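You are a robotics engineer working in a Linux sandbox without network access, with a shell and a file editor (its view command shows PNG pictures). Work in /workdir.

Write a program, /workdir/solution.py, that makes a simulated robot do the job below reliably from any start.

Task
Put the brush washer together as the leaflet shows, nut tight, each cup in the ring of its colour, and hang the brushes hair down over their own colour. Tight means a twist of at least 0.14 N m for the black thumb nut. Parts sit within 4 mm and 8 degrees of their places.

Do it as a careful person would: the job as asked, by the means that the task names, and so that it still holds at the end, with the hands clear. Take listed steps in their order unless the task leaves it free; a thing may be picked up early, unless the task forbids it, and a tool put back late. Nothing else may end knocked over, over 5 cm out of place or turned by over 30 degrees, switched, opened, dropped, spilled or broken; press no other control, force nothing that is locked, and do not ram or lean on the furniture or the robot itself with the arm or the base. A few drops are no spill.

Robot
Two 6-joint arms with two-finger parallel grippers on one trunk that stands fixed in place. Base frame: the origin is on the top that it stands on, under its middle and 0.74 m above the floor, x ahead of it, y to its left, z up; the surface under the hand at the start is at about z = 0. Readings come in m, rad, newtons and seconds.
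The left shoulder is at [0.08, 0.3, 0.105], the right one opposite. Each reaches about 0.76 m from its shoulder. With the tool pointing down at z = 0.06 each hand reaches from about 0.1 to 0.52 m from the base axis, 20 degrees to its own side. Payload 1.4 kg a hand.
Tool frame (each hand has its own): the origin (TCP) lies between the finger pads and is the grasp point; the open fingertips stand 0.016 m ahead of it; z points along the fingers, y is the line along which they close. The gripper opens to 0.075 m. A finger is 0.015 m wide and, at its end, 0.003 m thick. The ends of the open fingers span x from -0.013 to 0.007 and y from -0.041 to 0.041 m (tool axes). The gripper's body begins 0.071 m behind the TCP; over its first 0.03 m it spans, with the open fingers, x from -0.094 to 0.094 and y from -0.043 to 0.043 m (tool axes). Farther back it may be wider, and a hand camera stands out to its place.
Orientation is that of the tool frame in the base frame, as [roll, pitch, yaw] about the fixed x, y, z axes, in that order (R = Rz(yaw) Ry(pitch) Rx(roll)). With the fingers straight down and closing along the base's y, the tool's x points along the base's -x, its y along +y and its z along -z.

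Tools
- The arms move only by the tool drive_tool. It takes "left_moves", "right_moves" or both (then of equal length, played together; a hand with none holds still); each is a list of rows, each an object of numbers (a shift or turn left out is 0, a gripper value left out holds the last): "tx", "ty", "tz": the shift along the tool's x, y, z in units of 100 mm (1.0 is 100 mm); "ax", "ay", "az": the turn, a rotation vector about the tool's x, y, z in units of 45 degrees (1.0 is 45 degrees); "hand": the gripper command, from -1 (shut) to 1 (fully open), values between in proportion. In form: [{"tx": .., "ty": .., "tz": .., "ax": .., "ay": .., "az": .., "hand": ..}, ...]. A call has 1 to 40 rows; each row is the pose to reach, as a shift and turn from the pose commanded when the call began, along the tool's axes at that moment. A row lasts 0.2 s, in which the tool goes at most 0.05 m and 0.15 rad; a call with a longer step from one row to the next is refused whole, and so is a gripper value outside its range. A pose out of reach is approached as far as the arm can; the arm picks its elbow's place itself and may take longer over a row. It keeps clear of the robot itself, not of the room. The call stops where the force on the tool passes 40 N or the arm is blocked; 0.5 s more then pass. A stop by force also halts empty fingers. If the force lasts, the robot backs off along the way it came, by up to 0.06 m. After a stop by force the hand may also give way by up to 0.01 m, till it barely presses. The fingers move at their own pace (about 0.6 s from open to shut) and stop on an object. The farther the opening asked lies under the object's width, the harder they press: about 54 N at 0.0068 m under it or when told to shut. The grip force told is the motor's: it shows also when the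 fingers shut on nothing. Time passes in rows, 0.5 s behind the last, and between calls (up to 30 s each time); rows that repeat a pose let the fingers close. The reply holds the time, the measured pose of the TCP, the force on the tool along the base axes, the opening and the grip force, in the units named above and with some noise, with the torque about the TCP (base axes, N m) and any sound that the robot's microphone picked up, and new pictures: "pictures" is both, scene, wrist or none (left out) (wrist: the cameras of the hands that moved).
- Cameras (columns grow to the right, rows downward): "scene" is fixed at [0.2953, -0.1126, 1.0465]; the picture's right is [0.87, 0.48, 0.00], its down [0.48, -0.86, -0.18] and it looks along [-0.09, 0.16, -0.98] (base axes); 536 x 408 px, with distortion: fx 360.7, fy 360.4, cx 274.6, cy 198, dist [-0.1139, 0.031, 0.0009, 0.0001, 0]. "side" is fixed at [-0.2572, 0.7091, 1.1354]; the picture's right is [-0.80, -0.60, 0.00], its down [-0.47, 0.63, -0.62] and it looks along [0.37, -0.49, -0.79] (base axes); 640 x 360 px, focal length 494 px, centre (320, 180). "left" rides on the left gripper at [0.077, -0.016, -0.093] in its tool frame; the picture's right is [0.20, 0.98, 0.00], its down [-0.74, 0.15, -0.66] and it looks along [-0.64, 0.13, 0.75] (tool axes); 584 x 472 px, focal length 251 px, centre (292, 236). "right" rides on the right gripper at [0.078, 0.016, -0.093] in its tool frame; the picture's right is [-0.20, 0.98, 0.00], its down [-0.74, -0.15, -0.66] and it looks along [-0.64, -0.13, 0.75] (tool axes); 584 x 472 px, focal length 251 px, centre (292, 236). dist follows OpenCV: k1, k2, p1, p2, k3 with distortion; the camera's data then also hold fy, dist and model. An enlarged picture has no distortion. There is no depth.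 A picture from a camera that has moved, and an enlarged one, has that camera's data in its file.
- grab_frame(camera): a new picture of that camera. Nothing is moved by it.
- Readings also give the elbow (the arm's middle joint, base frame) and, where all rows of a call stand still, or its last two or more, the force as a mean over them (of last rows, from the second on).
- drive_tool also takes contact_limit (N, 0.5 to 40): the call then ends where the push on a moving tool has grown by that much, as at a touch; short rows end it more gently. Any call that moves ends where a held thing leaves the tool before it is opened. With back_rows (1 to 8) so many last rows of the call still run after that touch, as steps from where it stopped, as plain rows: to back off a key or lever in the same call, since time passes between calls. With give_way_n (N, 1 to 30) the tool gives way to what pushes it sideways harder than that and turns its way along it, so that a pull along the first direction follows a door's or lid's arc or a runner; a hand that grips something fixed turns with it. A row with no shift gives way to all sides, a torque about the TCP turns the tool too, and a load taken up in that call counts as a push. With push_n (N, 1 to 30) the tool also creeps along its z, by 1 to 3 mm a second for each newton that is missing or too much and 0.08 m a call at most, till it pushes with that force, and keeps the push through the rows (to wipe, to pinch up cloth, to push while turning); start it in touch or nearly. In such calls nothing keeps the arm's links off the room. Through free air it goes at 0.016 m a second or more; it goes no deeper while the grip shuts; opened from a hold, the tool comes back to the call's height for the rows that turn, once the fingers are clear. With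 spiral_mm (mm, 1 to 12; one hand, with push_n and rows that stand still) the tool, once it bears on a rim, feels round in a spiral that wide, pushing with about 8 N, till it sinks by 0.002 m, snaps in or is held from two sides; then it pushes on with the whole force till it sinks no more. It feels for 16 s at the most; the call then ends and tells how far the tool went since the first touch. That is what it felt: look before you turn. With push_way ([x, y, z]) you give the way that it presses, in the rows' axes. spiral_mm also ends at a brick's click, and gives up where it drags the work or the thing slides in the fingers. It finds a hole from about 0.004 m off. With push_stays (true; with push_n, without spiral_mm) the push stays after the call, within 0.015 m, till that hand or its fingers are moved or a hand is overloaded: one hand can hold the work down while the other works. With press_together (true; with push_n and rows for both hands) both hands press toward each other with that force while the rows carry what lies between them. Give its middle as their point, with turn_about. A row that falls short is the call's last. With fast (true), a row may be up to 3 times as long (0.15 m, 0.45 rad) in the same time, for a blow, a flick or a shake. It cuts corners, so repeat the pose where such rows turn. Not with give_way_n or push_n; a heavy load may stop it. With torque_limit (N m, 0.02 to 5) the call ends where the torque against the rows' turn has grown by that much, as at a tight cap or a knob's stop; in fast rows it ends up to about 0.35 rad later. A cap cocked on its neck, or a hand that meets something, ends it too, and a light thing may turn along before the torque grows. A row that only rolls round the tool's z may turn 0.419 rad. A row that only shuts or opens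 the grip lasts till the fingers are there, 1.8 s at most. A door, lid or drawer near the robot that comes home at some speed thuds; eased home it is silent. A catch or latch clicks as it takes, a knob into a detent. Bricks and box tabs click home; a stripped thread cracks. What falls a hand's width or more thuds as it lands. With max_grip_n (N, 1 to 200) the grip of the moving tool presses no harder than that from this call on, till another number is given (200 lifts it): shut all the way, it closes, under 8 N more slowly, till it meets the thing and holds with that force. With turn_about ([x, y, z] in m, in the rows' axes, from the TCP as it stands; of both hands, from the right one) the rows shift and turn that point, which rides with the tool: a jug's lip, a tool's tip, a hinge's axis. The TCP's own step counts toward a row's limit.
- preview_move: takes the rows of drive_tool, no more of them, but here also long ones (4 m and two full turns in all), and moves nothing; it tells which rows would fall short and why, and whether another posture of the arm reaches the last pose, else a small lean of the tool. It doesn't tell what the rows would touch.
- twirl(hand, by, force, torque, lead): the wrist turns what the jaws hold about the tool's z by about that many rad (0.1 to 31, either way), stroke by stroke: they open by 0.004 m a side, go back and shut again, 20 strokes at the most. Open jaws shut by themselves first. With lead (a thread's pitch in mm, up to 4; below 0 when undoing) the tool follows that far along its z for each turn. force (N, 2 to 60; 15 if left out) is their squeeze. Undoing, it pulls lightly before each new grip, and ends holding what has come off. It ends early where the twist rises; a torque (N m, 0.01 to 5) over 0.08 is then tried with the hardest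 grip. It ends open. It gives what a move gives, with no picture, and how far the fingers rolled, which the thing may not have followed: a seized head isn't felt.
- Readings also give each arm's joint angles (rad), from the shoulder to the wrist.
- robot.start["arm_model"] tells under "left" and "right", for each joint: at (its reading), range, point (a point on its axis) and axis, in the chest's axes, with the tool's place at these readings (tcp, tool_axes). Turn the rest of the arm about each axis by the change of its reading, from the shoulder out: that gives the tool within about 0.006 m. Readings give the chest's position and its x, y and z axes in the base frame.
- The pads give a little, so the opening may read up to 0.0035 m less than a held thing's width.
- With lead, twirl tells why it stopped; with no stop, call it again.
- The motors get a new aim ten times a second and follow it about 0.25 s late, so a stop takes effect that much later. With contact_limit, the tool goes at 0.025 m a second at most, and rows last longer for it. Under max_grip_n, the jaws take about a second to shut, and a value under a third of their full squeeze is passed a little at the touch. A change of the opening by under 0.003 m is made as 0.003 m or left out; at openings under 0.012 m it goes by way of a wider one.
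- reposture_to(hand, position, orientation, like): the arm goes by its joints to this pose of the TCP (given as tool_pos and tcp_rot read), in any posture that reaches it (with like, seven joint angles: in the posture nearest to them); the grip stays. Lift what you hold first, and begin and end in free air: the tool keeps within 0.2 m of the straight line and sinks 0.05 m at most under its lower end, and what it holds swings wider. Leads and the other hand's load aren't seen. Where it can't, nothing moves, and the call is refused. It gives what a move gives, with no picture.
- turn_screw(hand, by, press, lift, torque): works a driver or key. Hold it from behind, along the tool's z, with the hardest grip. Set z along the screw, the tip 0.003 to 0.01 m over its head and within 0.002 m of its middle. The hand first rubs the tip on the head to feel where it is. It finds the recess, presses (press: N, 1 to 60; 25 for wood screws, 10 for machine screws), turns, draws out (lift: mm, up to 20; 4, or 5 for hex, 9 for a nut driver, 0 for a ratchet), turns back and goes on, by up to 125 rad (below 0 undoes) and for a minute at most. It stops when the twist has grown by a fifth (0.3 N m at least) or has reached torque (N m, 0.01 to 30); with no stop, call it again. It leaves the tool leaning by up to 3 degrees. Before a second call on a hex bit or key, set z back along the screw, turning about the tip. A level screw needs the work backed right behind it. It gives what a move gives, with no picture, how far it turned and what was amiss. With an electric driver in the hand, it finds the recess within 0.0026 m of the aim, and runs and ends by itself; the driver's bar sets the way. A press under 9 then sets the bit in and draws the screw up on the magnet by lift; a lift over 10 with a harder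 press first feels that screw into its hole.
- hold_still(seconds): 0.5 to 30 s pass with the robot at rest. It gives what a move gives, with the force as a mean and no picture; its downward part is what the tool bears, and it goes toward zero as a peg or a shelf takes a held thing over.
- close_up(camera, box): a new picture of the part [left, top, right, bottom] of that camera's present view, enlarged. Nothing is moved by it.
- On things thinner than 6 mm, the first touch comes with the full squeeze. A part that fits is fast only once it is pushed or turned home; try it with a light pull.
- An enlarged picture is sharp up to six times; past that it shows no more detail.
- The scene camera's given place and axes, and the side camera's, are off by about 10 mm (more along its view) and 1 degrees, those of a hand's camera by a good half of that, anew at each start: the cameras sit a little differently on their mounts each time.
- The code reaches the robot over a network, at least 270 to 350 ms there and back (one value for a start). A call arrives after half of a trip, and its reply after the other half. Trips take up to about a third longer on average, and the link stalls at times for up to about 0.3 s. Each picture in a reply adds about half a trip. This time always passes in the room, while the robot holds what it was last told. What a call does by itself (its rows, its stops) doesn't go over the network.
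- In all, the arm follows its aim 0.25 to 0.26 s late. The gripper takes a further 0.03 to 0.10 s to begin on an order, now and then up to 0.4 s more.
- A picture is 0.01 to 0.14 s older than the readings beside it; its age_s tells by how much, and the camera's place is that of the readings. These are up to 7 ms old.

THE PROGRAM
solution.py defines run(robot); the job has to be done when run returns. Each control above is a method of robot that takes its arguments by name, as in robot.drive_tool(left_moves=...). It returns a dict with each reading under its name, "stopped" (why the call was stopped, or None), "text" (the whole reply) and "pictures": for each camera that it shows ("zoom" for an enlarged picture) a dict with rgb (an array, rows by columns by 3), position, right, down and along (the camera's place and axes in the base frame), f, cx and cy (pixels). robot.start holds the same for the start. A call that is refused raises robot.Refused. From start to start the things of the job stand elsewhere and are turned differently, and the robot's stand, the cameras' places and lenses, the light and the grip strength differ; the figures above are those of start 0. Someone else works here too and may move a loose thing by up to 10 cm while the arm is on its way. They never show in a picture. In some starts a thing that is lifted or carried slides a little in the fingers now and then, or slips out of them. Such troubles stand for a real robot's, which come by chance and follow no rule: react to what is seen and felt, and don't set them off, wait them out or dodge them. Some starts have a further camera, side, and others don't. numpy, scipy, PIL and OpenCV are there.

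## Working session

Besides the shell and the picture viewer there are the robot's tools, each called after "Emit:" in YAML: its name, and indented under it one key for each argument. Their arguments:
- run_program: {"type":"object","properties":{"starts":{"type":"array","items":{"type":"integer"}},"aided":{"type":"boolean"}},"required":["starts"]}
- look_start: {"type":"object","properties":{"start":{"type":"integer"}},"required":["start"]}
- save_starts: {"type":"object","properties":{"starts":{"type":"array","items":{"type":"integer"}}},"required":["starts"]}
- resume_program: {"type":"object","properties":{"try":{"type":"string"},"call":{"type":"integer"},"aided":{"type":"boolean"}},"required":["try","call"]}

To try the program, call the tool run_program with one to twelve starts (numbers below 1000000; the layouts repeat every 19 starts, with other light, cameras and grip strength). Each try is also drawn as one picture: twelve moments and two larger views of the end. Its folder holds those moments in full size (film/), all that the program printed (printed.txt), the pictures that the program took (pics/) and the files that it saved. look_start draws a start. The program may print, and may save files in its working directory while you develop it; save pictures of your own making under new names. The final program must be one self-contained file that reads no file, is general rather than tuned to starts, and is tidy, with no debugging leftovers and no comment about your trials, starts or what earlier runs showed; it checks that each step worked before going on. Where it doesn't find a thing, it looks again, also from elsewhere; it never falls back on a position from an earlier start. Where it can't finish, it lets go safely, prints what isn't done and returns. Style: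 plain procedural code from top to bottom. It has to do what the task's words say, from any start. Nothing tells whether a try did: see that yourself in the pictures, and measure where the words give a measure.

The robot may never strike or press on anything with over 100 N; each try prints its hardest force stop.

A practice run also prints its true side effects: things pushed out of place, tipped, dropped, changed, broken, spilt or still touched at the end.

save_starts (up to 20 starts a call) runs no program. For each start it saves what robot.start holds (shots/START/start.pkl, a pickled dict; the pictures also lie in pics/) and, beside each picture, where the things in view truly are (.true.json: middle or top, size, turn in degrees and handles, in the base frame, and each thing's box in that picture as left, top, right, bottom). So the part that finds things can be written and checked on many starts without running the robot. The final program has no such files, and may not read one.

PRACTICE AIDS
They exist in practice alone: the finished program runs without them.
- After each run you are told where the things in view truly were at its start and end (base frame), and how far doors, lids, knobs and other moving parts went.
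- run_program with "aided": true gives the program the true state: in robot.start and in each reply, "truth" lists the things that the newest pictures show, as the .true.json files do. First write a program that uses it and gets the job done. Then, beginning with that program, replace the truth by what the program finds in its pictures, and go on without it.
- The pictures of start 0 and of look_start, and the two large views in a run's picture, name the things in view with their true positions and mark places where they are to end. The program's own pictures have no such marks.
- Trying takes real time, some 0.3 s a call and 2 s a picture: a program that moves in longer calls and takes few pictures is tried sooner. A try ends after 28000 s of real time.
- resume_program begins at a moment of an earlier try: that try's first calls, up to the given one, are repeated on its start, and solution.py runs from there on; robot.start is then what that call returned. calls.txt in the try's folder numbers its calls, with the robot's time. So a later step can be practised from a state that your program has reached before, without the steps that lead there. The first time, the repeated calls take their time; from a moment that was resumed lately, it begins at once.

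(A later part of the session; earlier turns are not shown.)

```bash
cd /workdir; cat src/1_head.py src/2_arm.py src/3_room.py
```

```text
"""Put the brush washer together and hang the brushes.

Things are found by fitting their outlines to pictures: first with the scene
camera, then from close by with a hand's camera. Each arm is calibrated on its
own fingers and on the washer's base. Lengths are in m and angles in rad,
except in the tables of shapes, which are in mm. Poses are 4 x 4 matrices.
"""
import cv2
import numpy as np
from scipy.optimize import least_squares
from scipy.spatial import ConvexHull
from scipy.spatial.transform import Rotation

MM = 1e-3
DEG = np.pi / 180
UP = np.array([0.0, 0.0, 1.0])
HANDS = ("left", "right")
COLOURS = ("blue", "red", "yellow")

CELL = {}    # the robot, its scene camera and the random numbers of the planner
ARMS = {}    # for each hand: calibration, joint angles, opening and what it holds
THINGS = {}  # for each thing: kind, colour, pose and, once fitted in, its seat on the base


class Trouble(Exception):
    """A step did not work as planned."""


# ---------------------------------------------------------------- geometry

def frame(R=np.eye(3), p=np.zeros(3)):
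    """Pose from a rotation and a position; either may be a stack."""
    R, p = np.asarray(R), np.asarray(p)
    T = np.zeros(np.broadcast_shapes(R.shape[:-2], p.shape[:-1]) + (4, 4))
    T[..., :3, :3], T[..., :3, 3], T[..., 3, 3] = R, p, 1
    return T


def spin(axis, angle):
    """Rotation about the x, y or z axis (0, 1, 2)."""
    i, j = (axis + 1) % 3, (axis + 2) % 3
    R = np.zeros(np.shape(angle) + (3, 3))
    R[..., axis, axis] = 1
    R[..., i, i] = R[..., j, j] = np.cos(angle)
    R[..., j, i], R[..., i, j] = np.sin(angle), -np.sin(angle)
    return R


def nudge(x):
    """Pose from a shift and a rotation vector."""
    x = np.asarray(x, float)
    return frame(Rotation.from_rotvec(x[..., 3:]).as_matrix(), x[..., :3])


def gap(A, B):
    """Shift and rotation vector that lead from pose A to pose B, in A's axes."""
    D = np.linalg.inv(A) @ B
    return np.concatenate([D[..., :3, 3], Rotation.from_matrix(D[..., :3, :3]).as_rotvec()], -1)


def carry(T, points):
    """Points given in the frame T, in the frame that T is given in."""
    return np.asarray(points) @ T[:3, :3].T + T[:3, 3]


def shifted(T, shift):
    return frame(p=shift) @ T


def raised(tool, height):
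    """The tool's pose moved upward, square to the line along which the fingers close."""
    across = tool[..., :3, 1]
    return shifted(tool, height * unit(UP - across * across[..., 2:]))


def pointing_down(yaw, tilt):
    """Tool axes with the fingers down, tilted away from the hand's camera."""
    return spin(2, yaw) @ np.diag([-1.0, 1.0, -1.0]) @ spin(1, -np.asarray(tilt))


def length(v):
    return np.linalg.norm(v, axis=-1)


def heading(v):
    return np.arctan2(v[..., 1], v[..., 0])


def unit(v):
    return v / length(v)[..., None]


def other_hand(hand):
    return HANDS[1 - HANDS.index(hand)]


def grid_of(*axes):
    """All combinations of the given values, one to a row."""
    return np.stack(np.meshgrid(*axes, indexing="ij"), -1).reshape(-1, len(axes))


# ---------------------------------------------------------------- arm

SHOULDERS = {"left": np.array([0.06, 0.3, 0.105]), "right": np.array([0.06, -0.3, 0.105])}
LOWEST = np.array([-2.5, -1.536, 0.035, -1.536, -1.536, -2.059])
HIGHEST = np.array([2.5, 2.059, 2.85, 1.536, 1.536, 2.059])
FRICTION = np.array([4, 8, 8, 5, 8, 6]) * 1e-3  # how far each joint trails its command
READY = np.array([0, 0.45, 1.3, 1.4, 0, 0])
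RESTS = {"left": np.array([1.85, 0.15, 1.45, 1.35, 0, 0]),
         "right": np.array([-0.9, -0.35, 1.75, 1.25, 0, 0])}
MOUNTS = {"left": nudge([0.07751, -0.0161, -0.09337, -0.59918, -0.48836, 1.30371]),
          "right": nudge([0.0776, 0.01614, -0.09269, -0.51459, -0.63262, 1.68974])}
WIDEST = 0.075
STRETCHED = 0.4  # elbow angle under which the arm is too straight for fine work


def links(q):
    """Frames of upper arm, forearm, wrist and tool, from the shoulder's axis."""
    swing, shoulder, elbow, pitch, yaw, roll = np.moveaxis(np.asarray(q), -1, 0)
    upper = frame(spin(2, swing)) @ frame(spin(1, shoulder), [0.02, 0, 0])
    fore = upper @ frame(spin(1, elbow - np.pi / 2), [0, 0, 0.264])
    wrist = fore @ frame(spin(1, pitch), [0.245, 0, 0.06])
    hand = wrist @ frame(spin(2, yaw) @ spin(1, np.pi / 2) @ spin(2, roll), [0.074, 0, 0])
    return upper, fore, wrist, hand @ frame(p=[0.044, 0, 0.1663])


def angles(T):
    """Joint angles for a tool pose from the shoulder's axis; NaN out of reach."""
    W = T[..., :3, 3] - 0.1663 * T[..., :3, 2] - 0.044 * T[..., :3, 0]
    swing = heading(W)
    R = spin(2, -swing) @ T[..., :3, :3]
    yaw = np.arcsin(np.clip(R[..., 1, 2], -1, 1))
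    slope = (np.arctan2(-R[..., 2, 2], R[..., 0, 2]) + np.pi / 2) % (2 * np.pi) - np.pi / 2
    rest = spin(1, -np.pi / 2) @ spin(2, -yaw) @ spin(1, -slope) @ R
    out = length(W[..., :2]) - 0.02 - 0.074 * np.cos(slope)
    high = W[..., 2] + 0.074 * np.sin(slope)
    a, b, d = 0.264, np.hypot(0.245, 0.06), np.hypot(out, high)
    with np.errstate(invalid="ignore"):
        shoulder = np.arctan2(out, high) - np.arccos((a * a + d * d - b * b) / (2 * a * d))
    fore = np.arctan2(a * np.cos(shoulder) - high, out - a * np.sin(shoulder)) + np.arctan2(0.06, 0.245)
    return np.stack([swing, shoulder, fore - shoulder + np.pi / 2, slope - fore, yaw,
                     heading(rest[..., :, 0])], -1)


def tool_pose(hand, q=None):
    """Where the tool truly is at these joint readings (the present ones if left out)."""
    arm = ARMS[hand]
    return shifted(links((arm["q"] if q is None else q) + arm["offsets"])[3], arm["origin"])


def joints_for(hand, T):
    """The joint readings at which the tool truly has this pose."""
    return angles(shifted(T, -ARMS[hand]["origin"])) - ARMS[hand]["offsets"]


def joint_room(q):
    """Angle to the nearest joint limit."""
    return np.nan_to_num(np.minimum(q - LOWEST, HIGHEST - q).min(-1), nan=-1)


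def take_readings(reply):
    for hand in HANDS:
        R = Rotation.from_euler("xyz", reply[hand + "_tcp_rot"]).as_matrix()
        ARMS[hand]["q"] = angles(frame(R, reply[hand + "_tool_pos"] - SHOULDERS[hand]))
        ARMS[hand]["width"] = reply[hand + "_width"]
        ARMS[hand]["squeeze"] = reply[hand + "_finger_force"]
        ARMS[hand]["posture"] = list(reply[hand + "_joint angles"])
    return reply


def forget_aim(hand):
    """After a stop the commanded pose lies about where the tool has got to."""
    ARMS[hand].update(aim=ARMS[hand]["q"], way=np.zeros(6), aim_known=False)


def in_short_steps(aims, stride):
    """The rows of joint angles after the first, with more put in where a step is too long for one row."""
    steps = gap(links(aims[:-1])[3], links(aims[1:])[3])
    counts = np.maximum(length(steps[:, :3]) / 0.045, length(steps[:, 3:]) / 0.135) // stride + 1
    return np.vstack([np.linspace(a, b, int(count) + 1)[1:] for a, b, count in zip(aims, aims[1:], counts)])


def drive(hand, aims, opening=None, **limits):
    """Command these joint angles, one set to a row. Returns why it ended early, or None."""
    arm = ARMS[hand]
    aims = in_short_steps(np.vstack([arm["aim"], np.clip(aims, LOWEST, HIGHEST)]), 3 if "fast" in limits else 1)
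    for first in range(0, len(aims), 40):
        part = aims[first:first + 40]
        steps = gap(links(arm["aim"])[3], links(part)[3]) / ([0.1] * 3 + [45 * DEG] * 3)
        rows = [dict(zip(("tx", "ty", "tz", "ax", "ay", "az"), step.tolist())) for step in steps]
        if opening is not None:
            rows = [dict(row, hand=float(2 * opening / WIDEST - 1)) for row in rows]
        try:
            reply = take_readings(CELL["robot"].drive_tool(**{hand + "_moves": rows}, **limits))
        except CELL["robot"].Refused as refusal:
            raise Trouble(f"a move of the {hand} arm was refused: {refusal}")
        arm["aim"] = part[-1]
        dev_reply(hand, reply)  #DEV
        behind = gap(links(arm["q"])[3], links(arm["aim"])[3])
        if reply["stopped"] or "out of reach" in reply["text"] or length(behind[:3]) > 0.03 or length(behind[3:]) > 0.08:
            forget_aim(hand)
            return reply["stopped"] or "the arm fell short"
    return None


def follow(hand, path, opening=None, **limits):
    """Move through these joint angles, leading each joint by what its friction holds it back."""
    arm = ARMS[hand]
    if joint_room(np.array(path)).min() < -0.06:
        raise Trouble("the pose is out of reach")
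    aims, last = [], arm["q"]
    for q in path:
        moving = np.abs(q - last) > 0.0015
        arm["way"] = np.where(moving, np.sign(q - last), arm["way"])
        last = np.where(moving, q, last)
        aims.append(q + FRICTION * arm["way"])
    return drive(hand, np.array(aims), opening, **limits)


def joint_line(a, b, pace=1.0):
    """Joint angles from a to b, in steps that fit into one row each."""
    poses = links(np.linspace(a, b, 21))[3]
    steps = gap(poses[:-1], poses[1:])
    count = 20 * max(length(steps[:, :3]).max() / 0.035, length(steps[:, 3:]).max() / 0.105) / pace
    return np.linspace(a, b, int(count) + 2)[1:]


def straight_line(hand, start, goal, step=0.008):
    """Joint angles that take the tool along a straight line."""
    way = gap(start, goal)
    count = int(max(length(way[:3]) / step, length(way[3:]) / 0.06)) + 1
    return joints_for(hand, start @ nudge(np.outer(np.arange(1, count + 1) / count, way)))


def slide(hand, goal, step=0.008, **limits):
    """Move the tool straight to the goal. Returns why it ended early, or None."""
    return follow(hand, straight_line(hand, tool_pose(hand), goal, step), **limits)


def settle(hand, goal, within, **limits):
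    """Slide down to the goal, and come in anew until the readings agree with it."""
    for tries_left in (3, 2, 1, 0):
        stop = slide(hand, goal, 0.006, **limits)
        miss = np.abs(tool_pose(hand)[:3, 3] - goal[:3, 3])
        if stop or not tries_left or (miss < np.multiply(within, MM)).all():
            return stop
        arm = ARMS[hand]
        arm.update(aim=arm["aim"] + 0.4 * (arm["q"] - joints_for(hand, goal)), aim_known=False)
        slide(hand, raised(goal, 0.005), 0.006)


def renew_aim(hand):
    """Command the present pose outright, so that rows count from a known pose again."""
    arm = ARMS[hand]
    q = np.clip(arm["q"], LOWEST + 0.02, HIGHEST - 0.02)
    T = shifted(links(q)[3], SHOULDERS[hand])
    try:
        take_readings(CELL["robot"].reposture_to(
            hand=hand, position=T[:3, 3].tolist(), like=arm["posture"],
            orientation=Rotation.from_matrix(T[:3, :3]).as_euler("xyz").tolist()))
        arm.update(aim=q, aim_known=True)
    except CELL["robot"].Refused:
        forget_aim(hand)


def set_fingers(hand, opening, force=200):
    drive(hand, np.array([ARMS[hand]["aim"]] * 2), opening, max_grip_n=force)
    return ARMS[hand]["width"]


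# ---------------------------------------------------------------- shapes and clearance

def tube(inner, outer, bottom, top, at=np.eye(4)):
    return at, True, np.array([inner, outer, bottom, top]) * MM


def block(half_x, half_y, bottom, top, at=np.eye(4)):
    return at, False, np.array([half_x, half_y, bottom, top]) * MM


def around(k, radius=0.0):
    """Frame on the k-th of the washer's three spokes."""
    return frame(spin(2, k * 120 * DEG)) @ frame(p=[radius * MM, 0, 0])


HEADROOM = 0.045  # on its way the arm keeps over whatever may stand on the table
LEAFLET_LEAN = frame(spin(1, 30 * DEG))
SOLIDS = {
    "base": [tube(0, 91.6, 0, 12), tube(8.5, 17, 12, 36)] + [tube(28, 32, 12, 18.5, around(k, 52)) for k in range(3)],
    "cup": [tube(25, 27, 0, 45), tube(0, 26, 0, 4)],
    "grid": [tube(0, 22, 0, 7), tube(0, 3, 7, 40), tube(0, 6, 40, 54)],
    "post": [tube(0, 8, 3, 94), tube(0, 6, 94, 111), tube(0, 3, 111, 126)],
    "hanger": [tube(6.5, 16.5, 0, 20)] + [block(13, 9, 0, 9.5, around(k, 28)) for k in range(3)]
    + [block(12, 27, 0, 10, around(k, 52)) for k in range(3)],
    "nut": [tube(3, 13.5, 6, 16), tube(0, 7.5, 0, 6)],
    "brush": [tube(0, 4, 10, 24), tube(0, 5, 24, 140), tube(0, 9.5, 71.5, 76.5), tube(0, 3, 140, 170)],
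    "leaflet": [block(5, 215, 0, 325, LEAFLET_LEAN)],
}
# Balls (x, y, z, radius) that enclose a thing while it is carried.
BULK = {
    "cup": [[14 * np.cos(a), 14 * np.sin(a), z, 16] for a in np.arange(6) * 60 * DEG for z in (13, 32)],
    "grid": [[15 * np.cos(a), 15 * np.sin(a), 5, 9] for a in np.arange(6) * 60 * DEG] + [[0, 0, 25, 6]],
    "post": [[0, 0, z, 9] for z in range(8, 125, 11)],
    "hanger": [[*(spin(2, k * 120 * DEG) @ [x, y, 7]), 13] for k in range(3)
               for x, y in ((10, 0), (30, 0), (52, 0), (52, 18), (52, -18))],
    "nut": [[0, 0, 10, 14]],
    "brush": [[0, 0, z, 6] for z in range(5, 170, 8)],
}
# One finger, layer by layer: z, from x, to x, thickness.
FINGER = [(14.5, -6.2, 6.2, 3), (10.5, -10, 6.5, 3.6), (6, -13, 7, 4.2), (1, -17, 7, 4.8), (-4.5, -21, 7.5, 5.4),
          (-11, -25, 8, 6), (-18, -30, 8, 9), (-27, -37, 8, 13), (-38, -53, 8, 17.5), (-50, -76, 9, 23),
          (-62, -94, 12, 27)]
FINGER_BALLS = np.array([[x, t / 2, z, t / 2] for z, a, b, t in FINGER
                         for x in np.linspace(a + t / 2, b - t / 2, int((b - a) / max(t, 5)) + 1)]) * MM
PALM_BALLS = np.array([[x, y, -77, 19] for x in (-78, -53, -28, -4) for y in (-32, -11, 11, 32)]
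                      + [[-44, 0, -112, 38], [-44, 0, -140, 38], [-44, 0, -166, 42]]) * MM
ROUGH_HAND = np.array([[-44, 0, -166, 44], [-44, 0, -120, 44], [-65, 0, -70, 50], [-15, 0, -70, 54], [-8, 0, -15, 48]]) * MM
LINK_BALLS = [np.array(balls) * MM for balls in (
    [[0, 0, z, 42] for z in (70, 120, 170, 220, 264)],
    [[x, 0, 60, 42] for x in (40, 90, 140, 190)],
    [[0, 0, 0, 50], [35, 0, 40, 42], [74, 0, 60, 44]])]


def hand_balls(hand, opening, camera=True):
    """Balls that fill the hand, in the tool's frame; the fingers' come first."""
    finger = FINGER_BALLS + [0, opening / 2, 0, 0]
    balls = [finger, finger * [1, -1, 1, 1], PALM_BALLS]
    if camera:
        lens = ARMS[hand]["mount"][:3, 3]
        balls += [np.c_[np.linspace([-0.015, 0, -0.125], lens, 6)[1:], [0.009] * 4 + [0.023]]]
    return np.concatenate(balls)


def rough_balls(hand, q):
    """A few large balls that enclose the arm with its hand and camera."""
    lens = ARMS[hand]["mount"][:3, 3]
    balls = np.r_[ROUGH_HAND, [[*lens, 0.032], [0.025, 0, -0.11, 0.025]]]
    return robot_balls(hand, q, balls)


def room_between(a, b):
    """Least distance between two sets of balls; either may be a stack of sets."""
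    a, b = a[..., :, None, :], b[..., None, :, :]
    return (length(a[..., :3] - b[..., :3]) - a[..., 3] - b[..., 3]).min((-1, -2))


def placed_balls(T, balls):
    """Balls given in the frame T, or in each of a stack of frames."""
    centres = balls[:, :3] @ np.swapaxes(T[..., :3, :3], -1, -2) + T[..., None, :3, 3]
    return np.concatenate([centres, np.broadcast_to(balls[:, 3:], centres.shape[:-1] + (1,))], -1)


def robot_balls(hand, q, balls):
    """The arm's own balls and the given ones of its hand, in the base frame."""
    frames = [shifted(T, ARMS[hand]["origin"]) for T in links(q + ARMS[hand]["offsets"])]
    return np.concatenate([placed_balls(T, b) for T, b in zip(frames, LINK_BALLS + [balls])], -2)


def solids_of(kind, pose):
    return [(pose @ at, round_, size) for at, round_, size in SOLIDS[kind]]


def lowest_point(kind, pose):
    """Height of the thing's lowest point, for a pose or a stack of them."""
    up = pose[..., 2, 2].clip(-1, 1)
    return pose[..., 2, 3] + np.min([np.minimum(bottom * up, top * up) - radius * np.sqrt(1 - up ** 2)
                                     for _, round_, (_, radius, bottom, top) in SOLIDS[kind] if round_], 0)


def room_of(name, poses):
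    """Least distance from the thing, at each of these poses, to all others."""
    balls = placed_balls(poses, np.array(BULK[THINGS[name]["kind"]]) * MM)
    free = np.min([distance_to(solid, balls[..., :3].reshape(-1, 3)) for solid in known_solids([name])], 0)
    return (free.reshape(balls.shape[:-1]) - balls[..., 3]).min(-1)


def body_of(kind, pose):
    """Points that span the thing."""
    corners = [carry(at, grid_of([-(b if round_ else a), b if round_ else a], [-b, b], [bottom, top]))
               for at, round_, (a, b, bottom, top) in solids_of(kind, pose)]
    return np.vstack(corners)


def fixed_solids():
    """Camera mast, the arms' feet and the rack under the brushes."""
    solids = [tube(0, 58, 0, 80), tube(0, 42, 0, 620, frame(spin(1, -17 * DEG))),
              block(80, 60, 540, 720, frame(p=[-0.11, 0, 0]))]
    solids += [tube(0, 72, 0, 150, frame(p=SHOULDERS[hand] * [1, 1, 0])) for hand in HANDS]
    return solids + CELL["rack"]


def known_solids(without=()):
    solids = fixed_solids()
    for name, thing in THINGS.items():
        if thing["pose"] is not None and name not in without:
            solids += solids_of(thing["kind"], thing["pose"])
    return solids


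def solids_round(name):
    """The known solids but for those that would move with this thing."""
    return known_solids([other for other, thing in THINGS.items() if other == name or name == "base" and thing["seated"]])


def distance_to(solid, points):
    at, round_, (a, b, bottom, top) = solid
    x, y, z = ((points - at[:3, 3]) @ at[:3, :3]).T
    if round_:
        side = np.hypot(x, y) - b
        side = np.maximum(side, a - b - side) if a else side
    else:
        side = outside(np.abs(x) - a, np.abs(y) - b)
    return outside(side, np.maximum(bottom - z, z - top))


def outside(a, b):
    """Distance to a corner, from the distances to its two faces."""
    return np.hypot(np.maximum(a, 0), np.maximum(b, 0)) + np.minimum(np.maximum(a, b), 0)


def clearance(hand, q, opening, load=None, without=(), floor=0.0, alone=False):
    """Least free distance round the arm for each row of q.

    load: kind and pose in the tool of what it carries. alone: the other arm will be at rest.
    """
    balls = hand_balls(hand, opening)
    if load:
        balls = np.concatenate([balls, placed_balls(load[1], np.array(BULK[load[0]]) * MM)])
    body = robot_balls(hand, q, balls)
    arm_count = body.shape[1] - len(balls)
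    centres, radii = body[..., :3].reshape(-1, 3), body[..., 3].ravel()
    free = np.minimum(centres[:, 2] - floor, 0.70 - centres[:, 0]).clip(max=0.08)
    if THINGS["leaflet"]["pose"] is not None:
        others = block(60, 500, 0, 300, THINGS["leaflet"]["pose"] @ frame(p=[0, -0.7, 0]) @ LEAFLET_LEAN
                       @ frame(p=[0.05, 0, 0]))
        free = np.minimum(free, distance_to(others, centres))
    upper_arm = np.tile(np.arange(body.shape[1]) < len(LINK_BALLS[0]), len(body))
    for solid in known_solids(without):
        at, _, size = solid
        offset = centres - at[:3, 3]
        reach = np.hypot(size[:2].max() * 1.5, size[3]) + 0.07
        near = np.flatnonzero((np.einsum("ij,ij->i", offset, offset) < reach ** 2) & ~upper_arm)
        free[near] = np.minimum(free[near], distance_to(solid, centres[near]))
    free = (free - radii).reshape(body.shape[:2]).min(1)
    palm, other = body[:, arm_count + 2 * len(FINGER_BALLS):], other_hand(hand)
    beside = rough_balls(other, RESTS[other] if alone else ARMS[other]["q"])
    over_others = np.maximum(palm[..., 2] - 0.03, 0.06 - beyond_area(palm)) - palm[..., 3]
    return np.min([free, over_others.min(1), room_between(palm, body[:, :len(LINK_BALLS[0]) + 2]) - 0.008,
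                   room_between(rough_balls(hand, q), beside) - 0.025], 0)


def beyond_area(points):
    """How far the points are outside the part of the table where the things of this job stood."""
    return (points[..., :2] @ CELL["area"][:, :2].T + CELL["area"][:, 2]).max(-1)


def route(hand, goal):
    """Waypoints in joint angles from here to the goal, round everything that is known."""
    arm, rng = ARMS[hand], CELL["rng"]
    load = arm["holds"] and (THINGS[arm["holds"]]["kind"], arm["grip"])
    ends = np.array([arm["q"], goal])
    end_room = clearance(hand, ends, arm["width"], load, floor=HEADROOM)

    def free(a, b):
        q = np.linspace(a, b, int(np.abs(b - a).max() / 0.025) + 2)
        needed = (end_room - 0.002 + 0.06 * length(q[:, None] - ends)).min(1).clip(max=0.02)
        return all((clearance(hand, q[part], arm["width"], load, floor=HEADROOM) > needed[part]).all()
                   for part in (slice(None, None, -8), slice(None)))

    if free(*ends):
        return [goal]
    trees, highest = [[[ends[0]]], [[ends[1]]]], tool_pose(hand, ends)[:, 2, 3].max() + (0.03 if load else 0.2)
    for count in range(1500):
        tree, other = trees[count % 2], trees[1 - count % 2]
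        target = ends[0] + rng.uniform(-0.1, 1.1) * (goal - ends[0]) + rng.normal(0, min(0.7, 0.15 + count / 500), 6)
        target = np.clip(target, LOWEST + 0.05, HIGHEST - 0.05)
        branch = min(tree, key=lambda chain: length(chain[-1] - target))
        step = branch[-1] + (target - branch[-1]) * min(1, rng.uniform(0.2, 1.2) / length(target - branch[-1]))
        if tool_pose(hand, step)[2, 3] > highest + count / 3000 or not free(branch[-1], step):
            continue
        tree.append(branch + [step])
        meeting = min(other, key=lambda chain: length(chain[-1] - step))
        if free(step, meeting[-1]):
            path = (tree[-1] + meeting[::-1])[::1 if count % 2 == 0 else -1]
            short, at = [], 0
            while at < len(path) - 1:
                at = next(k for k in range(len(path) - 1, at, -1) if k == at + 1 or free(path[at], path[k]))
                short.append(path[at])
            dev_note("route", hand, count, len(short))  #DEV
            return short
    raise Trouble("there is no free way to the pose")


def travel(hand, goal, opening=None):
    """Go to these joint angles through free air, setting the fingers on the way."""
    arm = ARMS[hand]
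    if joint_room(goal) < -0.06:
        raise Trouble("the pose is out of reach")
    arm["watches"] = False
    if not arm["aim_known"]:
        renew_aim(hand)
    path = [arm["q"]]
    for waypoint in route(hand, goal):
        line = joint_line(path[-1], waypoint, 0.75 if arm["holds"] else 1.0)
        path += [*line, waypoint]
    stop = follow(hand, path[1:], opening)
    for each in HANDS:
        check_hold(each)
    if stop:
        raise Trouble(f"the {hand} arm was stopped on its way: {stop}")
```

```bash
cd /workdir; cat src/4b_sight.py src/4c_find.py
```

```text
# ---------------------------------------------------------------- pictures

def camera_pose(picture):
    axes = np.array([picture["right"], picture["down"], picture["along"]]).T
    return frame(Rotation.from_matrix(axes).as_matrix(), picture["position"])


def lens_of(picture):
    return dict(size=np.array(picture["rgb"].shape[1::-1]), f=picture["f"], centre=np.array([picture["cx"], picture["cy"]]))


def view_of(picture, pose, own_hand=None):
    """A picture made ready for fitting, with the balls of the arms that stand in it."""
    balls = [placed_balls(tool_pose(hand), hand_balls(hand, ARMS[hand]["width"], camera=False))
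             if hand == own_hand else robot_balls(hand, ARMS[hand]["q"], hand_balls(hand, ARMS[hand]["width"]))
             for hand in HANDS]
    return dict(lens_of(picture), image=cv2.GaussianBlur(picture["rgb"].astype(np.float32), (0, 0), 0.8),
                pose=pose, balls=np.vstack(balls), slopes={})


def project(view, points):
    local = (points - view["pose"][:3, 3]) @ view["pose"][:3, :3]
    return view["centre"] + view["f"] * local[..., :2] / local[..., 2:].clip(0.01)


def in_picture(view, pixels, border=6):
    return ((pixels > border) & (pixels < view["size"] - border)).all(-1)


def enlarged(camera, pose, point, zoom):
    """Close-up of the part of the camera's picture round a point."""
    lens = CELL["lenses"][camera]
    size = lens["size"]
    corner = np.clip(project(dict(lens, pose=pose), point) - size / zoom / 2, 0, size - size / zoom)
    box = [*corner.tolist(), *(corner + size / zoom).tolist()]
    return CELL["robot"].close_up(camera=camera, box=box)["pictures"]["zoom"]


def hand_view(hand, point=None, zoom=1.6):
    """A new picture of the hand's camera: all of it, or enlarged round a point."""
    arm = ARMS[hand]
    if point is None:
        picture = CELL["robot"].grab_frame(camera=hand)["pictures"][hand]
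    else:
        picture = enlarged(hand, tool_pose(hand) @ arm["mount"], point, zoom)
    arm["q"] = angles(shifted(camera_pose(picture) @ np.linalg.inv(MOUNTS[hand]), -SHOULDERS[hand]))
    return view_of(picture, tool_pose(hand) @ arm["mount"], hand)


def framed_view(hand, points, most=5):
    """A new picture of the hand's camera, enlarged as far as all these points stay in it."""
    lens = dict(CELL["lenses"][hand], pose=tool_pose(hand) @ ARMS[hand]["mount"])
    pixels = project(lens, points).clip(0, lens["size"])
    low, high = pixels.min(0), pixels.max(0)
    ray = np.r_[((low + high) / 2 - lens["centre"]) / lens["f"], 1]
    return hand_view(hand, carry(lens["pose"], ray), np.clip((lens["size"] / (1.25 * (high - low) + 20)).min(), 1.1, most))


def scene_view(point=None):
    """A new picture of the scene camera: enlarged round a point, or all of it pieced together."""
    if point is not None:
        return view_of(enlarged("scene", CELL["scene"], point, 3), CELL["scene"])
    lens = CELL["lenses"]["scene"]
    size, (cx, cy) = lens["size"], 3 * lens["centre"]
    whole = dict(rgb=np.zeros((*(size[::-1] * 3), 3), np.float32), f=2.8 * lens["f"], cx=cx, cy=cy)
    for corner in grid_of(*np.outer(size, [0.32, 0, 0.64])):
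        box = [*corner.tolist(), *(corner + 0.36 * size).tolist()]
        tile = CELL["robot"].close_up(camera="scene", box=box)["pictures"]["zoom"]
        scale = whole["f"] / tile["f"]
        shift = [whole[c] - 0.5 - scale * (tile[c] - 0.5) for c in ("cx", "cy")]
        layer = cv2.warpAffine(np.dstack([tile["rgb"], np.ones(size[::-1])]).astype(np.float32),
                               np.c_[scale * np.eye(2), shift], tuple(3 * size))
        covered, filled = layer[..., 3] > 0.999, whole["rgb"].any(2)
        both = covered & filled
        gain = np.median((whole["rgb"][both] + 1) / (layer[both, :3] + 1), 0) if both.any() else 1
        whole["rgb"][covered & ~filled] = gain * layer[covered & ~filled, :3]
    return view_of(whole, CELL["scene"])


def across_edges(view, points):
    """Pixels of the edge points, and the picture's directions across the edges, out of the thing."""
    pixels = project(view, points[:, :3])
    along, out = (project(view, points[:, :3] + 1e-6 * points[:, k:k + 3]) - pixels for k in (3, 6))
    normals = along[:, ::-1] * [1, -1] / (length(along)[:, None] + 1e-15)
    return pixels, normals * np.where(np.einsum("ij,ij->i", normals, out) < 0, -1, 1)[:, None]


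def contrast(steps, shades):
    """How much the colour steps from outside to inside look like the expected ones."""
    return np.where(shades.any(-1), np.einsum("...c,...c->...", steps, shades), 0.45 * length(steps))


def scan(view, thing, trials, grain, keep=3, accept=lambda pose: True):
    """The poses whose outlines suit the picture best. trials: pairs of a pose and shifts for it."""
    trials = [(turn, shifts) for turn, shifts in trials if len(shifts)]
    if not trials:
        return []
    distance = length(trials[0][0][:3, 3] + trials[0][1].mean(0) - view["pose"][:3, 3])
    blur = float(np.round(np.clip(0.6 * grain * view["f"] / distance, 1, 8)))
    if blur not in view["slopes"]:
        smooth = cv2.GaussianBlur(np.log(view["image"] + 30), (0, 0), blur)
        slopes = np.stack(np.gradient(smooth, axis=(1, 0)), 2) * -2.5 * blur
        slopes[[0, -1]] = slopes[:, [0, -1]] = 0
        view["slopes"][blur] = slopes
    slopes, limit = view["slopes"][blur], view["size"] - 1
    found = []
    for turn, shifts in trials:
        cells = np.floor((shifts - shifts.min(0)) / max(0.1, distance / 5)) @ [1, 100, 0]
        for cell in np.unique(cells):
            best = shifts[cells == cell]
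            middle = best.mean(0)
            points = outline(view, thing, shifted(turn, middle))
            normals = across_edges(view, points)[1]
            for part in (slice(0, None, max(1, len(points) // 22)), slice(None)):
                places = points[part, :3] + (best - middle)[:, None]
                column, row = np.moveaxis(project(view, places).clip(0, limit).astype(int), -1, 0)
                steps = (slopes[row, column] * normals[part, :, None]).sum(2)
                scores = np.tanh(contrast(steps, points[part, 9:]) / 0.12).mean(1)
                order = np.argsort(-scores)[:max(40, len(best) // 25)]
                best, scores = best[order], scores[order]
            found += [(score, shifted(turn, shift)) for score, shift in zip(scores[:25], best)]
    poses = []
    for _, pose in sorted(found, key=lambda item: -item[0])[:1000]:
        if all(length(gap(pose, other) * [1, 1, 1, 0.04, 0.04, 0.04]) > 0.015 for other in poses) and accept(pose):
            poses.append(pose)
        if len(poses) == keep:
            break
    return poses


def nearest_edges(view, points, reach):
    """For each edge point: its pixel, the way across, how far off the picture's edge lies, and its strength."""
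    pixels, normals = across_edges(view, points)
    offsets = np.arange(-reach - 1.5, reach + 1.6, 0.5)
    tracks = (pixels[:, None] + offsets[:, None] * normals[:, None] - 0.5).astype(np.float32)
    aside = (normals[:, None, ::-1] * [1.3, -1.3]).astype(np.float32)
    colours = sum(cv2.remap(view["image"], tracks + k * aside, None, cv2.INTER_LINEAR, borderMode=cv2.BORDER_REPLICATE)
                  for k in (-1, 0, 1)) / 3
    steps = (colours[:, :-4] - colours[:, 4:]) / (colours.mean(1, keepdims=True) + 30)
    strength = contrast(steps, points[:, None, 9:])
    before, at, after, offsets = strength[:, :-2], strength[:, 1:-1], strength[:, 2:], offsets[3:-3]
    peaks = np.where((at >= before) & (at > after), np.tanh(at / 0.25), -1)
    pick = np.arange(len(points)), (peaks * (1 - 0.5 * (offsets / reach) ** 2)).argmax(1)
    bend = np.minimum(before[pick] - 2 * at[pick] + after[pick], -1e-6)
    off = offsets[pick[1]] + (0.25 * (before[pick] - after[pick]) / bend).clip(-0.5, 0.5)
    return pixels, normals, off, np.where(peaks[pick] > 0, at[pick], 0)


def fit(sights, pose, spread, pivot=None, solids=(), reach=3.0):
    """Move the pose until the outlines lie on the pictures' edges.

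    sights: (view, thing) pairs. spread: how far the pose may be off, in mm and degrees, along and
    about the pivot's axes. Returns the pose and the share of the edge points that were met.
    """
    pivot = frame(p=pose[:3, 3]) if pivot is None else pivot
    held, x = np.linalg.inv(pivot) @ pose, np.zeros(6)
    # The seventh unknown is by how many pixels blur and glare make the thing look fatter.
    stiffness = np.diag(1 / np.r_[np.multiply(spread, [MM] * 3 + [DEG] * 3) + 1e-7, 0.7] ** 2)
    for step, share in enumerate((1, 1, 0.7, 0.5, 0.35, 0.25, 0, 0, 0)):
        moved = pivot @ nudge(x)
        if step in (0, 3, 6):
            shown, total = [], 0
            for view, thing in sights:
                points = outline(view, thing, moved @ held)
                total += len(points)
                points = points[in_picture(view, project(view, points[:, :3]))
                                & ~hidden(points[:, :3], view["pose"][:3, 3], solids, view["balls"])]
                shown.append((view, points, np.linalg.inv(moved)))
            shown = [item for item in shown if len(item[1]) >= 10]
            if not shown:
                return pose, 0.0
        slopes, offs, weights, met = [], [], [], []
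        for view, points, back in shown:
            D = moved @ back
            points = np.c_[carry(D, points[:, :3]), points[:, 3:6] @ D[:3, :3].T, points[:, 6:9] @ D[:3, :3].T, points[:, 9:]]
            scale = view["f"] * MM / np.median(length(points[:, :3] - view["pose"][:3, 3]))
            pixels, normals, off, strength = nearest_edges(view, points, max(2.0, 0.8 * scale, share * reach * scale))
            trials = [carry(pivot @ nudge(x + d) @ np.linalg.inv(moved), points[:, :3]) for d in 1e-5 * np.eye(6)]
            slopes.append(np.c_[np.einsum("knd,nd->nk", project(view, np.array(trials)) - pixels, normals) / 1e-5,
                                points[:, 9:].any(1)])
            offs.append(off)
            weights.append(np.c_[np.tanh(strength / 0.1), 0 * off + max(0.6, 0.3 * scale, 0.4 * share * reach * scale)])
            met.append((strength > 0.035) & (np.abs(off) < max(1.3, 0.65 * scale)))
        slopes, offs, (trust, noise) = np.vstack(slopes), np.concatenate(offs), np.vstack(weights).T
        change = np.zeros(7)
        for _ in range(3):
            weight = 0.3 * trust / (noise ** 2 + (offs - slopes @ change) ** 2)
            change = np.linalg.solve(slopes.T * weight @ slopes + stiffness,
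                                     slopes.T @ (weight * offs) - stiffness[:, :6] @ x)
        x = x + change[:6]
    met = np.concatenate(met)
    return pivot @ nudge(x) @ held, met.sum() / max(len(met), 0.25 * total, 16)


# ---------------------------------------------------------------- finding things

# core: height of the thing's middle on its axis; stances: slopes of that axis, in degrees from the
# vertical, at which it rests on the table, the usual one first; headings: the turns to try; marks,
# shade, by: spots on it and how they stand out from the table; beside: darker spots next to it.
LOOKS = {
    "base": dict(core=12, stances=[0], headings=np.arange(0, 360, 10),
                 marks=[[-76, 0, 12], [38, 66, 12], [38, -66, 12], [-55, 0, 12]], shade="white", by=0.1),
    "cup": dict(core=22, stances=[0, 90, 180], headings=[0], marks=[[0, 0, 45]], shade="white", by=0.0),
    "grid": dict(core=7, stances=[0, 109], headings=[0], marks=[[0, 0, 7]], shade="dark", by=0.08),
    "nut": dict(core=11, stances=[0, 43, 90, 180], headings=[0], marks=[[0, 0, 13]], shade="dark", by=0.08),
    "hanger": dict(core=20, stances=[0], headings=np.arange(0, 120, 6),
                   marks=[[52, 0, 10], [-26, 45, 10], [-26, -45, 10]], shade="white", by=0.12),
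    "post": dict(core=55, stances=[90], headings=np.arange(0, 360, 4),
                 marks=[[0, -8, 55], [0, -8, 10], [0, -8, 88]], shade="white", by=0.05,
                 beside=[[15, 0, 55], [-15, 0, 55], [0, 0, -7], [0, 0, 122], [15, 0, 10], [-15, 0, 10]]),
    "brush": dict(core=90, stances=[90], headings=np.arange(0, 360, 5),
                  marks=[[0, 0, 60], [0, 0, 86], [0, 0, 53], [0, 0, 67]], shade=None, by=0.2),
}
RACK = 0.022  # height of a brush's axis in the rack
SPINE = np.outer(np.arange(0, 171, 5) * MM, UP)  # points on a brush's axis
GOOD_FITS = {"base": 0.5, "cup": 0.55, "grid": 0.62, "nut": 0.7, "hanger": 0.6, "post": 0.45, "brush": 0.62}


def core_of(kind, pose):
    return pose[..., :3, 3] + LOOKS[kind]["core"] * MM * pose[..., :3, 2]


def onto_table(kind, poses):
    """The shifts that set the thing on the table, with its middle over the origin."""
    return -core_of(kind, poses) * [1, 1, 0] - lowest_point(kind, poses)[..., None] * UP


def resting_poses(kind, stance):
    """The thing at rest over the origin, turned every way."""
    headings = LOOKS[kind]["headings"]
    if stance % 180 and len(headings) == 1:
        headings = np.arange(0, 360, 12)
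    poses = frame(spin(2, np.multiply(headings, DEG)) @ spin(1, stance * DEG) @ spin(2, -90 * DEG))
    return shifted(poses, onto_table(kind, poses))


def stance_of(kind, pose):
    return min(LOOKS[kind]["stances"], key=lambda stance: abs(stance * DEG - np.arccos(pose[2, 2].clip(-1, 1))))


def is_lying(pose):
    return abs(pose[2, 2]) < 0.95


def turned_about(pose, point, angle):
    """The pose turned about the vertical through a point."""
    return frame(spin(2, angle), point) @ frame(p=-point) @ pose


def colours_at(view, points):
    pixels = project(view, points)
    column, row = pixels.clip(0, view["size"] - 1).astype(int).T
    return np.log(view["image"][row, column] + 30)


def has_its_colour(view, thing, pose):
    """Whether a cup or a brush's handle is of the right colour, or the post's shaft evenly grey."""
    kind = thing["kind"]
    if kind not in ("cup", "brush", "post"):
        return True
    if kind != "cup":
        spots = np.outer(np.arange(52, 160, 3) if kind == "brush" else np.arange(10, 90, 3), UP)
    elif (view["pose"][:3, 3] - pose[:3, 3]) @ pose[:3, 2] > 0.055:
        spots = circle(26, 45, "any", 40)[:, :3]
    else:
        spots = circle(12, 12, "any", 20)[:, :3]
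    spots = carry(pose, spots * MM)
    spots = spots[in_picture(view, project(view, spots)) & ~hidden(spots, view["pose"][:3, 3], [], view["balls"])]
    if len(spots) < 5:
        return False
    colours = colours_at(view, spots)
    hues = colours @ np.array([SHADES[colour] for colour in COLOURS]).T
    if kind == "post":
        dev_post(np.percentile(np.abs(hues).max(1), 75), np.percentile(length(np.diff(colours, axis=0)), 75))  #DEV
        return np.percentile(np.abs(hues).max(1), 75) < 0.3 and np.percentile(length(np.diff(colours, axis=0)), 75) < 0.2
    own = COLOURS.index(thing["colour"])
    return np.median(hues[:, own] - np.delete(hues, own, 1).max(1)) > (0 if len(hues) > 20 and kind == "cup" else 0.2)


def ends_like_the_post(view, pose):
    """Whether a lying bar ends where the post does, with the table showing on both sides of the stud."""
    flat = frame(spin(2, heading(pose[:3, 2])), pose[:3, 3])

    def stands_out(along, across):
        spots = grid_of(along, across, [0.0]) * MM
        aside = np.where(spots[:, 1:2] < 0, -1, 1) * [0, 0.022, 0] + spots * [1, 0, 1]
        return np.median(length(colours_at(view, carry(flat, spots)) - colours_at(view, carry(flat, aside))))

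    body = stands_out(np.arange(10, 90, 5), [-5, -1, 1, 5])
    ends = max(stands_out([118, 121, 124, 127], [-6.5, 6.5]), stands_out([-13, -11, -9], [-5, -1, 1, 5]))
    return ends < 0.75 * body


def is_taken(name, pose):
    """Whether another thing of its kind is known to be at this pose, or along a part of it."""
    kind = THINGS[name]["kind"]
    others = [thing["pose"] for other, thing in THINGS.items()
              if other != name and thing["kind"] == kind and thing["pose"] is not None]
    return any(length(core_of(kind, other) - core_of(kind, pose)) < 0.02
               or kind == "brush" and (length(carry(pose, SPINE)[:, None] - carry(other, SPINE)).min(1) < 0.007).sum() > 4
               for other in others)


def search(view, name, trials, grain, spread, guess=None):
    """The thing in this view, going by trial poses and a guess: (share of its outline, pose or None)."""
    thing = THINGS[name]
    kind = thing["kind"]

    def possible(pose):
        from_above = abs(unit(view["pose"][:3, 3] - pose[:3, 3]) @ pose[:3, 2]) < 0.5 and guess is None
        return not is_taken(name, pose) and (kind != "post" or not from_above or ends_like_the_post(view, pose))

    def starts():
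        yield from [] if guess is None else [guess]
        nearby = grid_of(np.arange(-6, 7), np.arange(-6, 7), [0]) * grain * 0.6
        twins = sum(other["kind"] == kind for other in THINGS.values())
        for pose in scan(view, thing, trials, grain, 3 + twins, possible):
            yield scan(view, thing, [(pose, nearby)], grain, 1)[0]

    best = (GOOD_FITS[kind] if guess is None else 0.52, None)
    for start in starts():
        pivot = frame(p=core_of(kind, start))
        pose, share = fit([(view, thing)], start, spread, pivot, solids_round(name), reach=1.5 * grain / MM)
        dev_candidate(view, name, pose, share)  #DEV
        if share > best[0] and possible(pose) and has_its_colour(view, thing, pose):
            best = (share + 0.08 * (start is guess), pose)
        if best[0] > 0.85:
            break
    return best if best[1] is not None else (0, None)


def table_spots(step):
    """Points on the table within reach of the arms."""
    spots = grid_of(np.arange(0.02, 0.69, step), np.arange(-0.45, 0.65, step), [0.0])
    if THINGS["leaflet"]["pose"] is not None:
        x, y, _ = carry(np.linalg.inv(THINGS["leaflet"]["pose"]), spots).T
        spots = spots[(x < 0) | (y > 0.2)]
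    return spots[np.minimum(*[length(spots - SHOULDERS[hand]) for hand in HANDS]) < 0.7]


def likely_poses(view, thing, stance, spots):
    """Trials for the thing in this stance, at those of the spots where the picture has its colours."""
    kind, look = thing["kind"], LOOKS[thing["kind"]]
    if kind == "cup" and stance:
        look = dict(marks=[[0, 0, 12]], shade=None, by=0.1)
    shade = SHADES[look["shade"] or thing["colour"]]
    table = np.median(colours_at(view, spots), 0)
    turns, trials = resting_poses(kind, stance), []
    if kind == "brush" and not thing["fell"]:
        turns = shifted(turns, (RACK - turns[0, 2, 3]) * UP)
    if kind in ("post", "brush"):
        middle = colours_at(view, spots + carry(turns[0], np.array(look["marks"][0]) * MM)) - table
        grey = np.abs(middle @ np.array([SHADES["red"], SHADES["yellow"]]).T - 0.08).max(1) < 0.16
        spots = spots[(middle @ shade > look["by"]) & (grey | bool(thing["colour"]))]
    for turn in turns:
        likely, marks = spots, carry(turn, np.array(look["marks"]) * MM)
        for mark in marks:
            likely = likely[(colours_at(view, likely + mark) - table) @ shade > look["by"]]
        for spot in look.get("beside", []):
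            step = colours_at(view, likely + marks[0]) - colours_at(view, likely + carry(turn, np.array(spot) * MM))
            likely = likely[step @ shade > 0.1]
        trials.append((turn, likely))
    return trials


def search_table(view, name, unknown_height=False):
    """Look for the thing wherever the view shows the table; if it fell, in all stances and on other things too."""
    thing = THINGS[name]
    kind, spots = thing["kind"], table_spots(0.003)
    spots = spots[in_picture(view, project(view, spots))]
    for solid in [] if thing["fell"] else solids_round(name):
        for height in [RACK + 0.004] if kind == "brush" else [0.004, 0.022]:
            spots = spots[distance_to(solid, spots + height * UP) > 0.003]
    if not len(spots):
        return None
    found = []
    for stance in LOOKS[kind]["stances"][:None if thing["fell"] else 1]:
        height = 30 if unknown_height else 10 if thing["fell"] else 3 if stance else 0
        oriented = stance % 180 > 0 or len(LOOKS[kind]["headings"]) > 1
        found.append(search(view, name, likely_poses(view, thing, stance, spots), 0.003, [6, 6, height, 0.3, 0.3, 6 * oriented]))
    pose = max(found, key=lambda item: item[0])[1]
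    if pose is not None and (thing["fell"] or kind == "brush" and CELL["rack"]):
        return come_to_rest(view, name, pose)
    return pose


def come_to_rest(view, name, pose):
    """The pose moved along the line of sight until the thing lies on the table, or on what is under it."""
    kind = THINGS[name]["kind"]
    core = core_of(kind, pose)
    if kind == "brush" and any(distance_to(solid, core[None] * [1, 1, 0]) < 0.025 and solid[0][:3, 0] @ pose[:3, 2] > 0.99
                               for solid in CELL["rack"]):
        return along_sight(view, pose, core, RACK)
    poses = np.array([along_sight(view, pose, core, core[2] - lowest_point(kind, pose) + rise)
                      for rise in np.arange(0, 0.15, 0.002)])
    return poses[np.argmax(room_of(name, poses) > -0.004)]


def along_sight(view, pose, point, height):
    """The pose moved along the line of sight until this point of it is at that height."""
    sight = point - view["pose"][:3, 3]
    return shifted(pose, sight * (height - point[2]) / sight[2])


def search_near(view, name, loose=False):
    """Look for the thing where it should be. loose: the camera's place is known only roughly."""
    thing = THINGS[name]
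    kind, pose = thing["kind"], thing["pose"]
    oriented = is_lying(pose) or len(LOOKS[kind]["headings"]) > 1
    steps = np.arange(-0.02, 0.0201, 0.002)
    shifts = grid_of(steps, steps, [-0.008, 0.0, 0.008])
    trials = [(turned_about(pose, core_of(kind, pose), turn * DEG), shifts) for turn in ([0, -4, 4] if oriented else [0])]
    lean = 5 if thing["fell"] else 1 if loose or is_lying(pose) else 0.3
    found = [search(view, name, trials, 0.002, [6, 6, 5, lean, lean, 5 * oriented], pose)]
    for stance in LOOKS[kind]["stances"] if thing["fell"] else []:
        place = core_of(kind, pose) * [1, 1, 0] + lowest_point(kind, pose) * UP
        trials = [(shifted(turn, place), shifts[1::3]) for turn in resting_poses(kind, stance)]
        found.append(search(view, name, trials, 0.002, [6, 6, 5, lean, lean, 8]))
    return max(found, key=lambda item: item[0])[1]


def find_leaflet(view):
    shifts = grid_of(np.arange(0.4, 0.68, 0.007), np.arange(-0.2, 0.3, 0.007), [0.0])
    trials = [(frame(spin(2, turn * DEG)), shifts) for turn in range(-12, 13, 3)]
    fits = [fit([(view, THINGS["leaflet"])], start, [8, 8, 3, 1, 3, 3], reach=10)
            for start in scan(view, THINGS["leaflet"], trials, 0.008)]
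    pose, share = max(fits, key=lambda item: item[1])
    dev_candidate(view, "leaflet", pose, share)  #DEV
    return pose if share > 0.4 else None


def note_pose(name, pose):
    """Remember where a thing is; what is seated on the base goes along with it."""
    if name == "base" and THINGS[name]["pose"] is not None:
        change = pose @ np.linalg.inv(THINGS[name]["pose"])
        for thing in THINGS.values():
            if thing["seated"]:
                thing["pose"] = change @ thing["pose"]
    THINGS[name]["pose"] = pose


def level(pose, height=0.0):
    return frame(spin(2, heading(pose[:3, 0])), [*pose[:2, 3], height])


def note_area():
    found = [body_of(thing["kind"], thing["pose"])[:, :2] for name, thing in THINGS.items()
             if thing["pose"] is not None and name != "leaflet"]
    if found:
        CELL["area"] = ConvexHull(np.vstack(found)).equations


def note_rack():
    """The rack is known from the brushes that lie in it."""
    for thing in THINGS.values():
        if thing["kind"] == "brush" and thing["pose"] is not None:
            tip = frame(spin(2, heading(thing["pose"][:3, 2])), thing["pose"][:3, 3] * [1, 1, 0])
            CELL["rack"] += [block(half, 16, 0, top, tip @ frame(p=[x * MM, 0, 0]))
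                             for x, half, top in ((85, 40, 5), (57, 4, 22), (114, 4, 22))]
```

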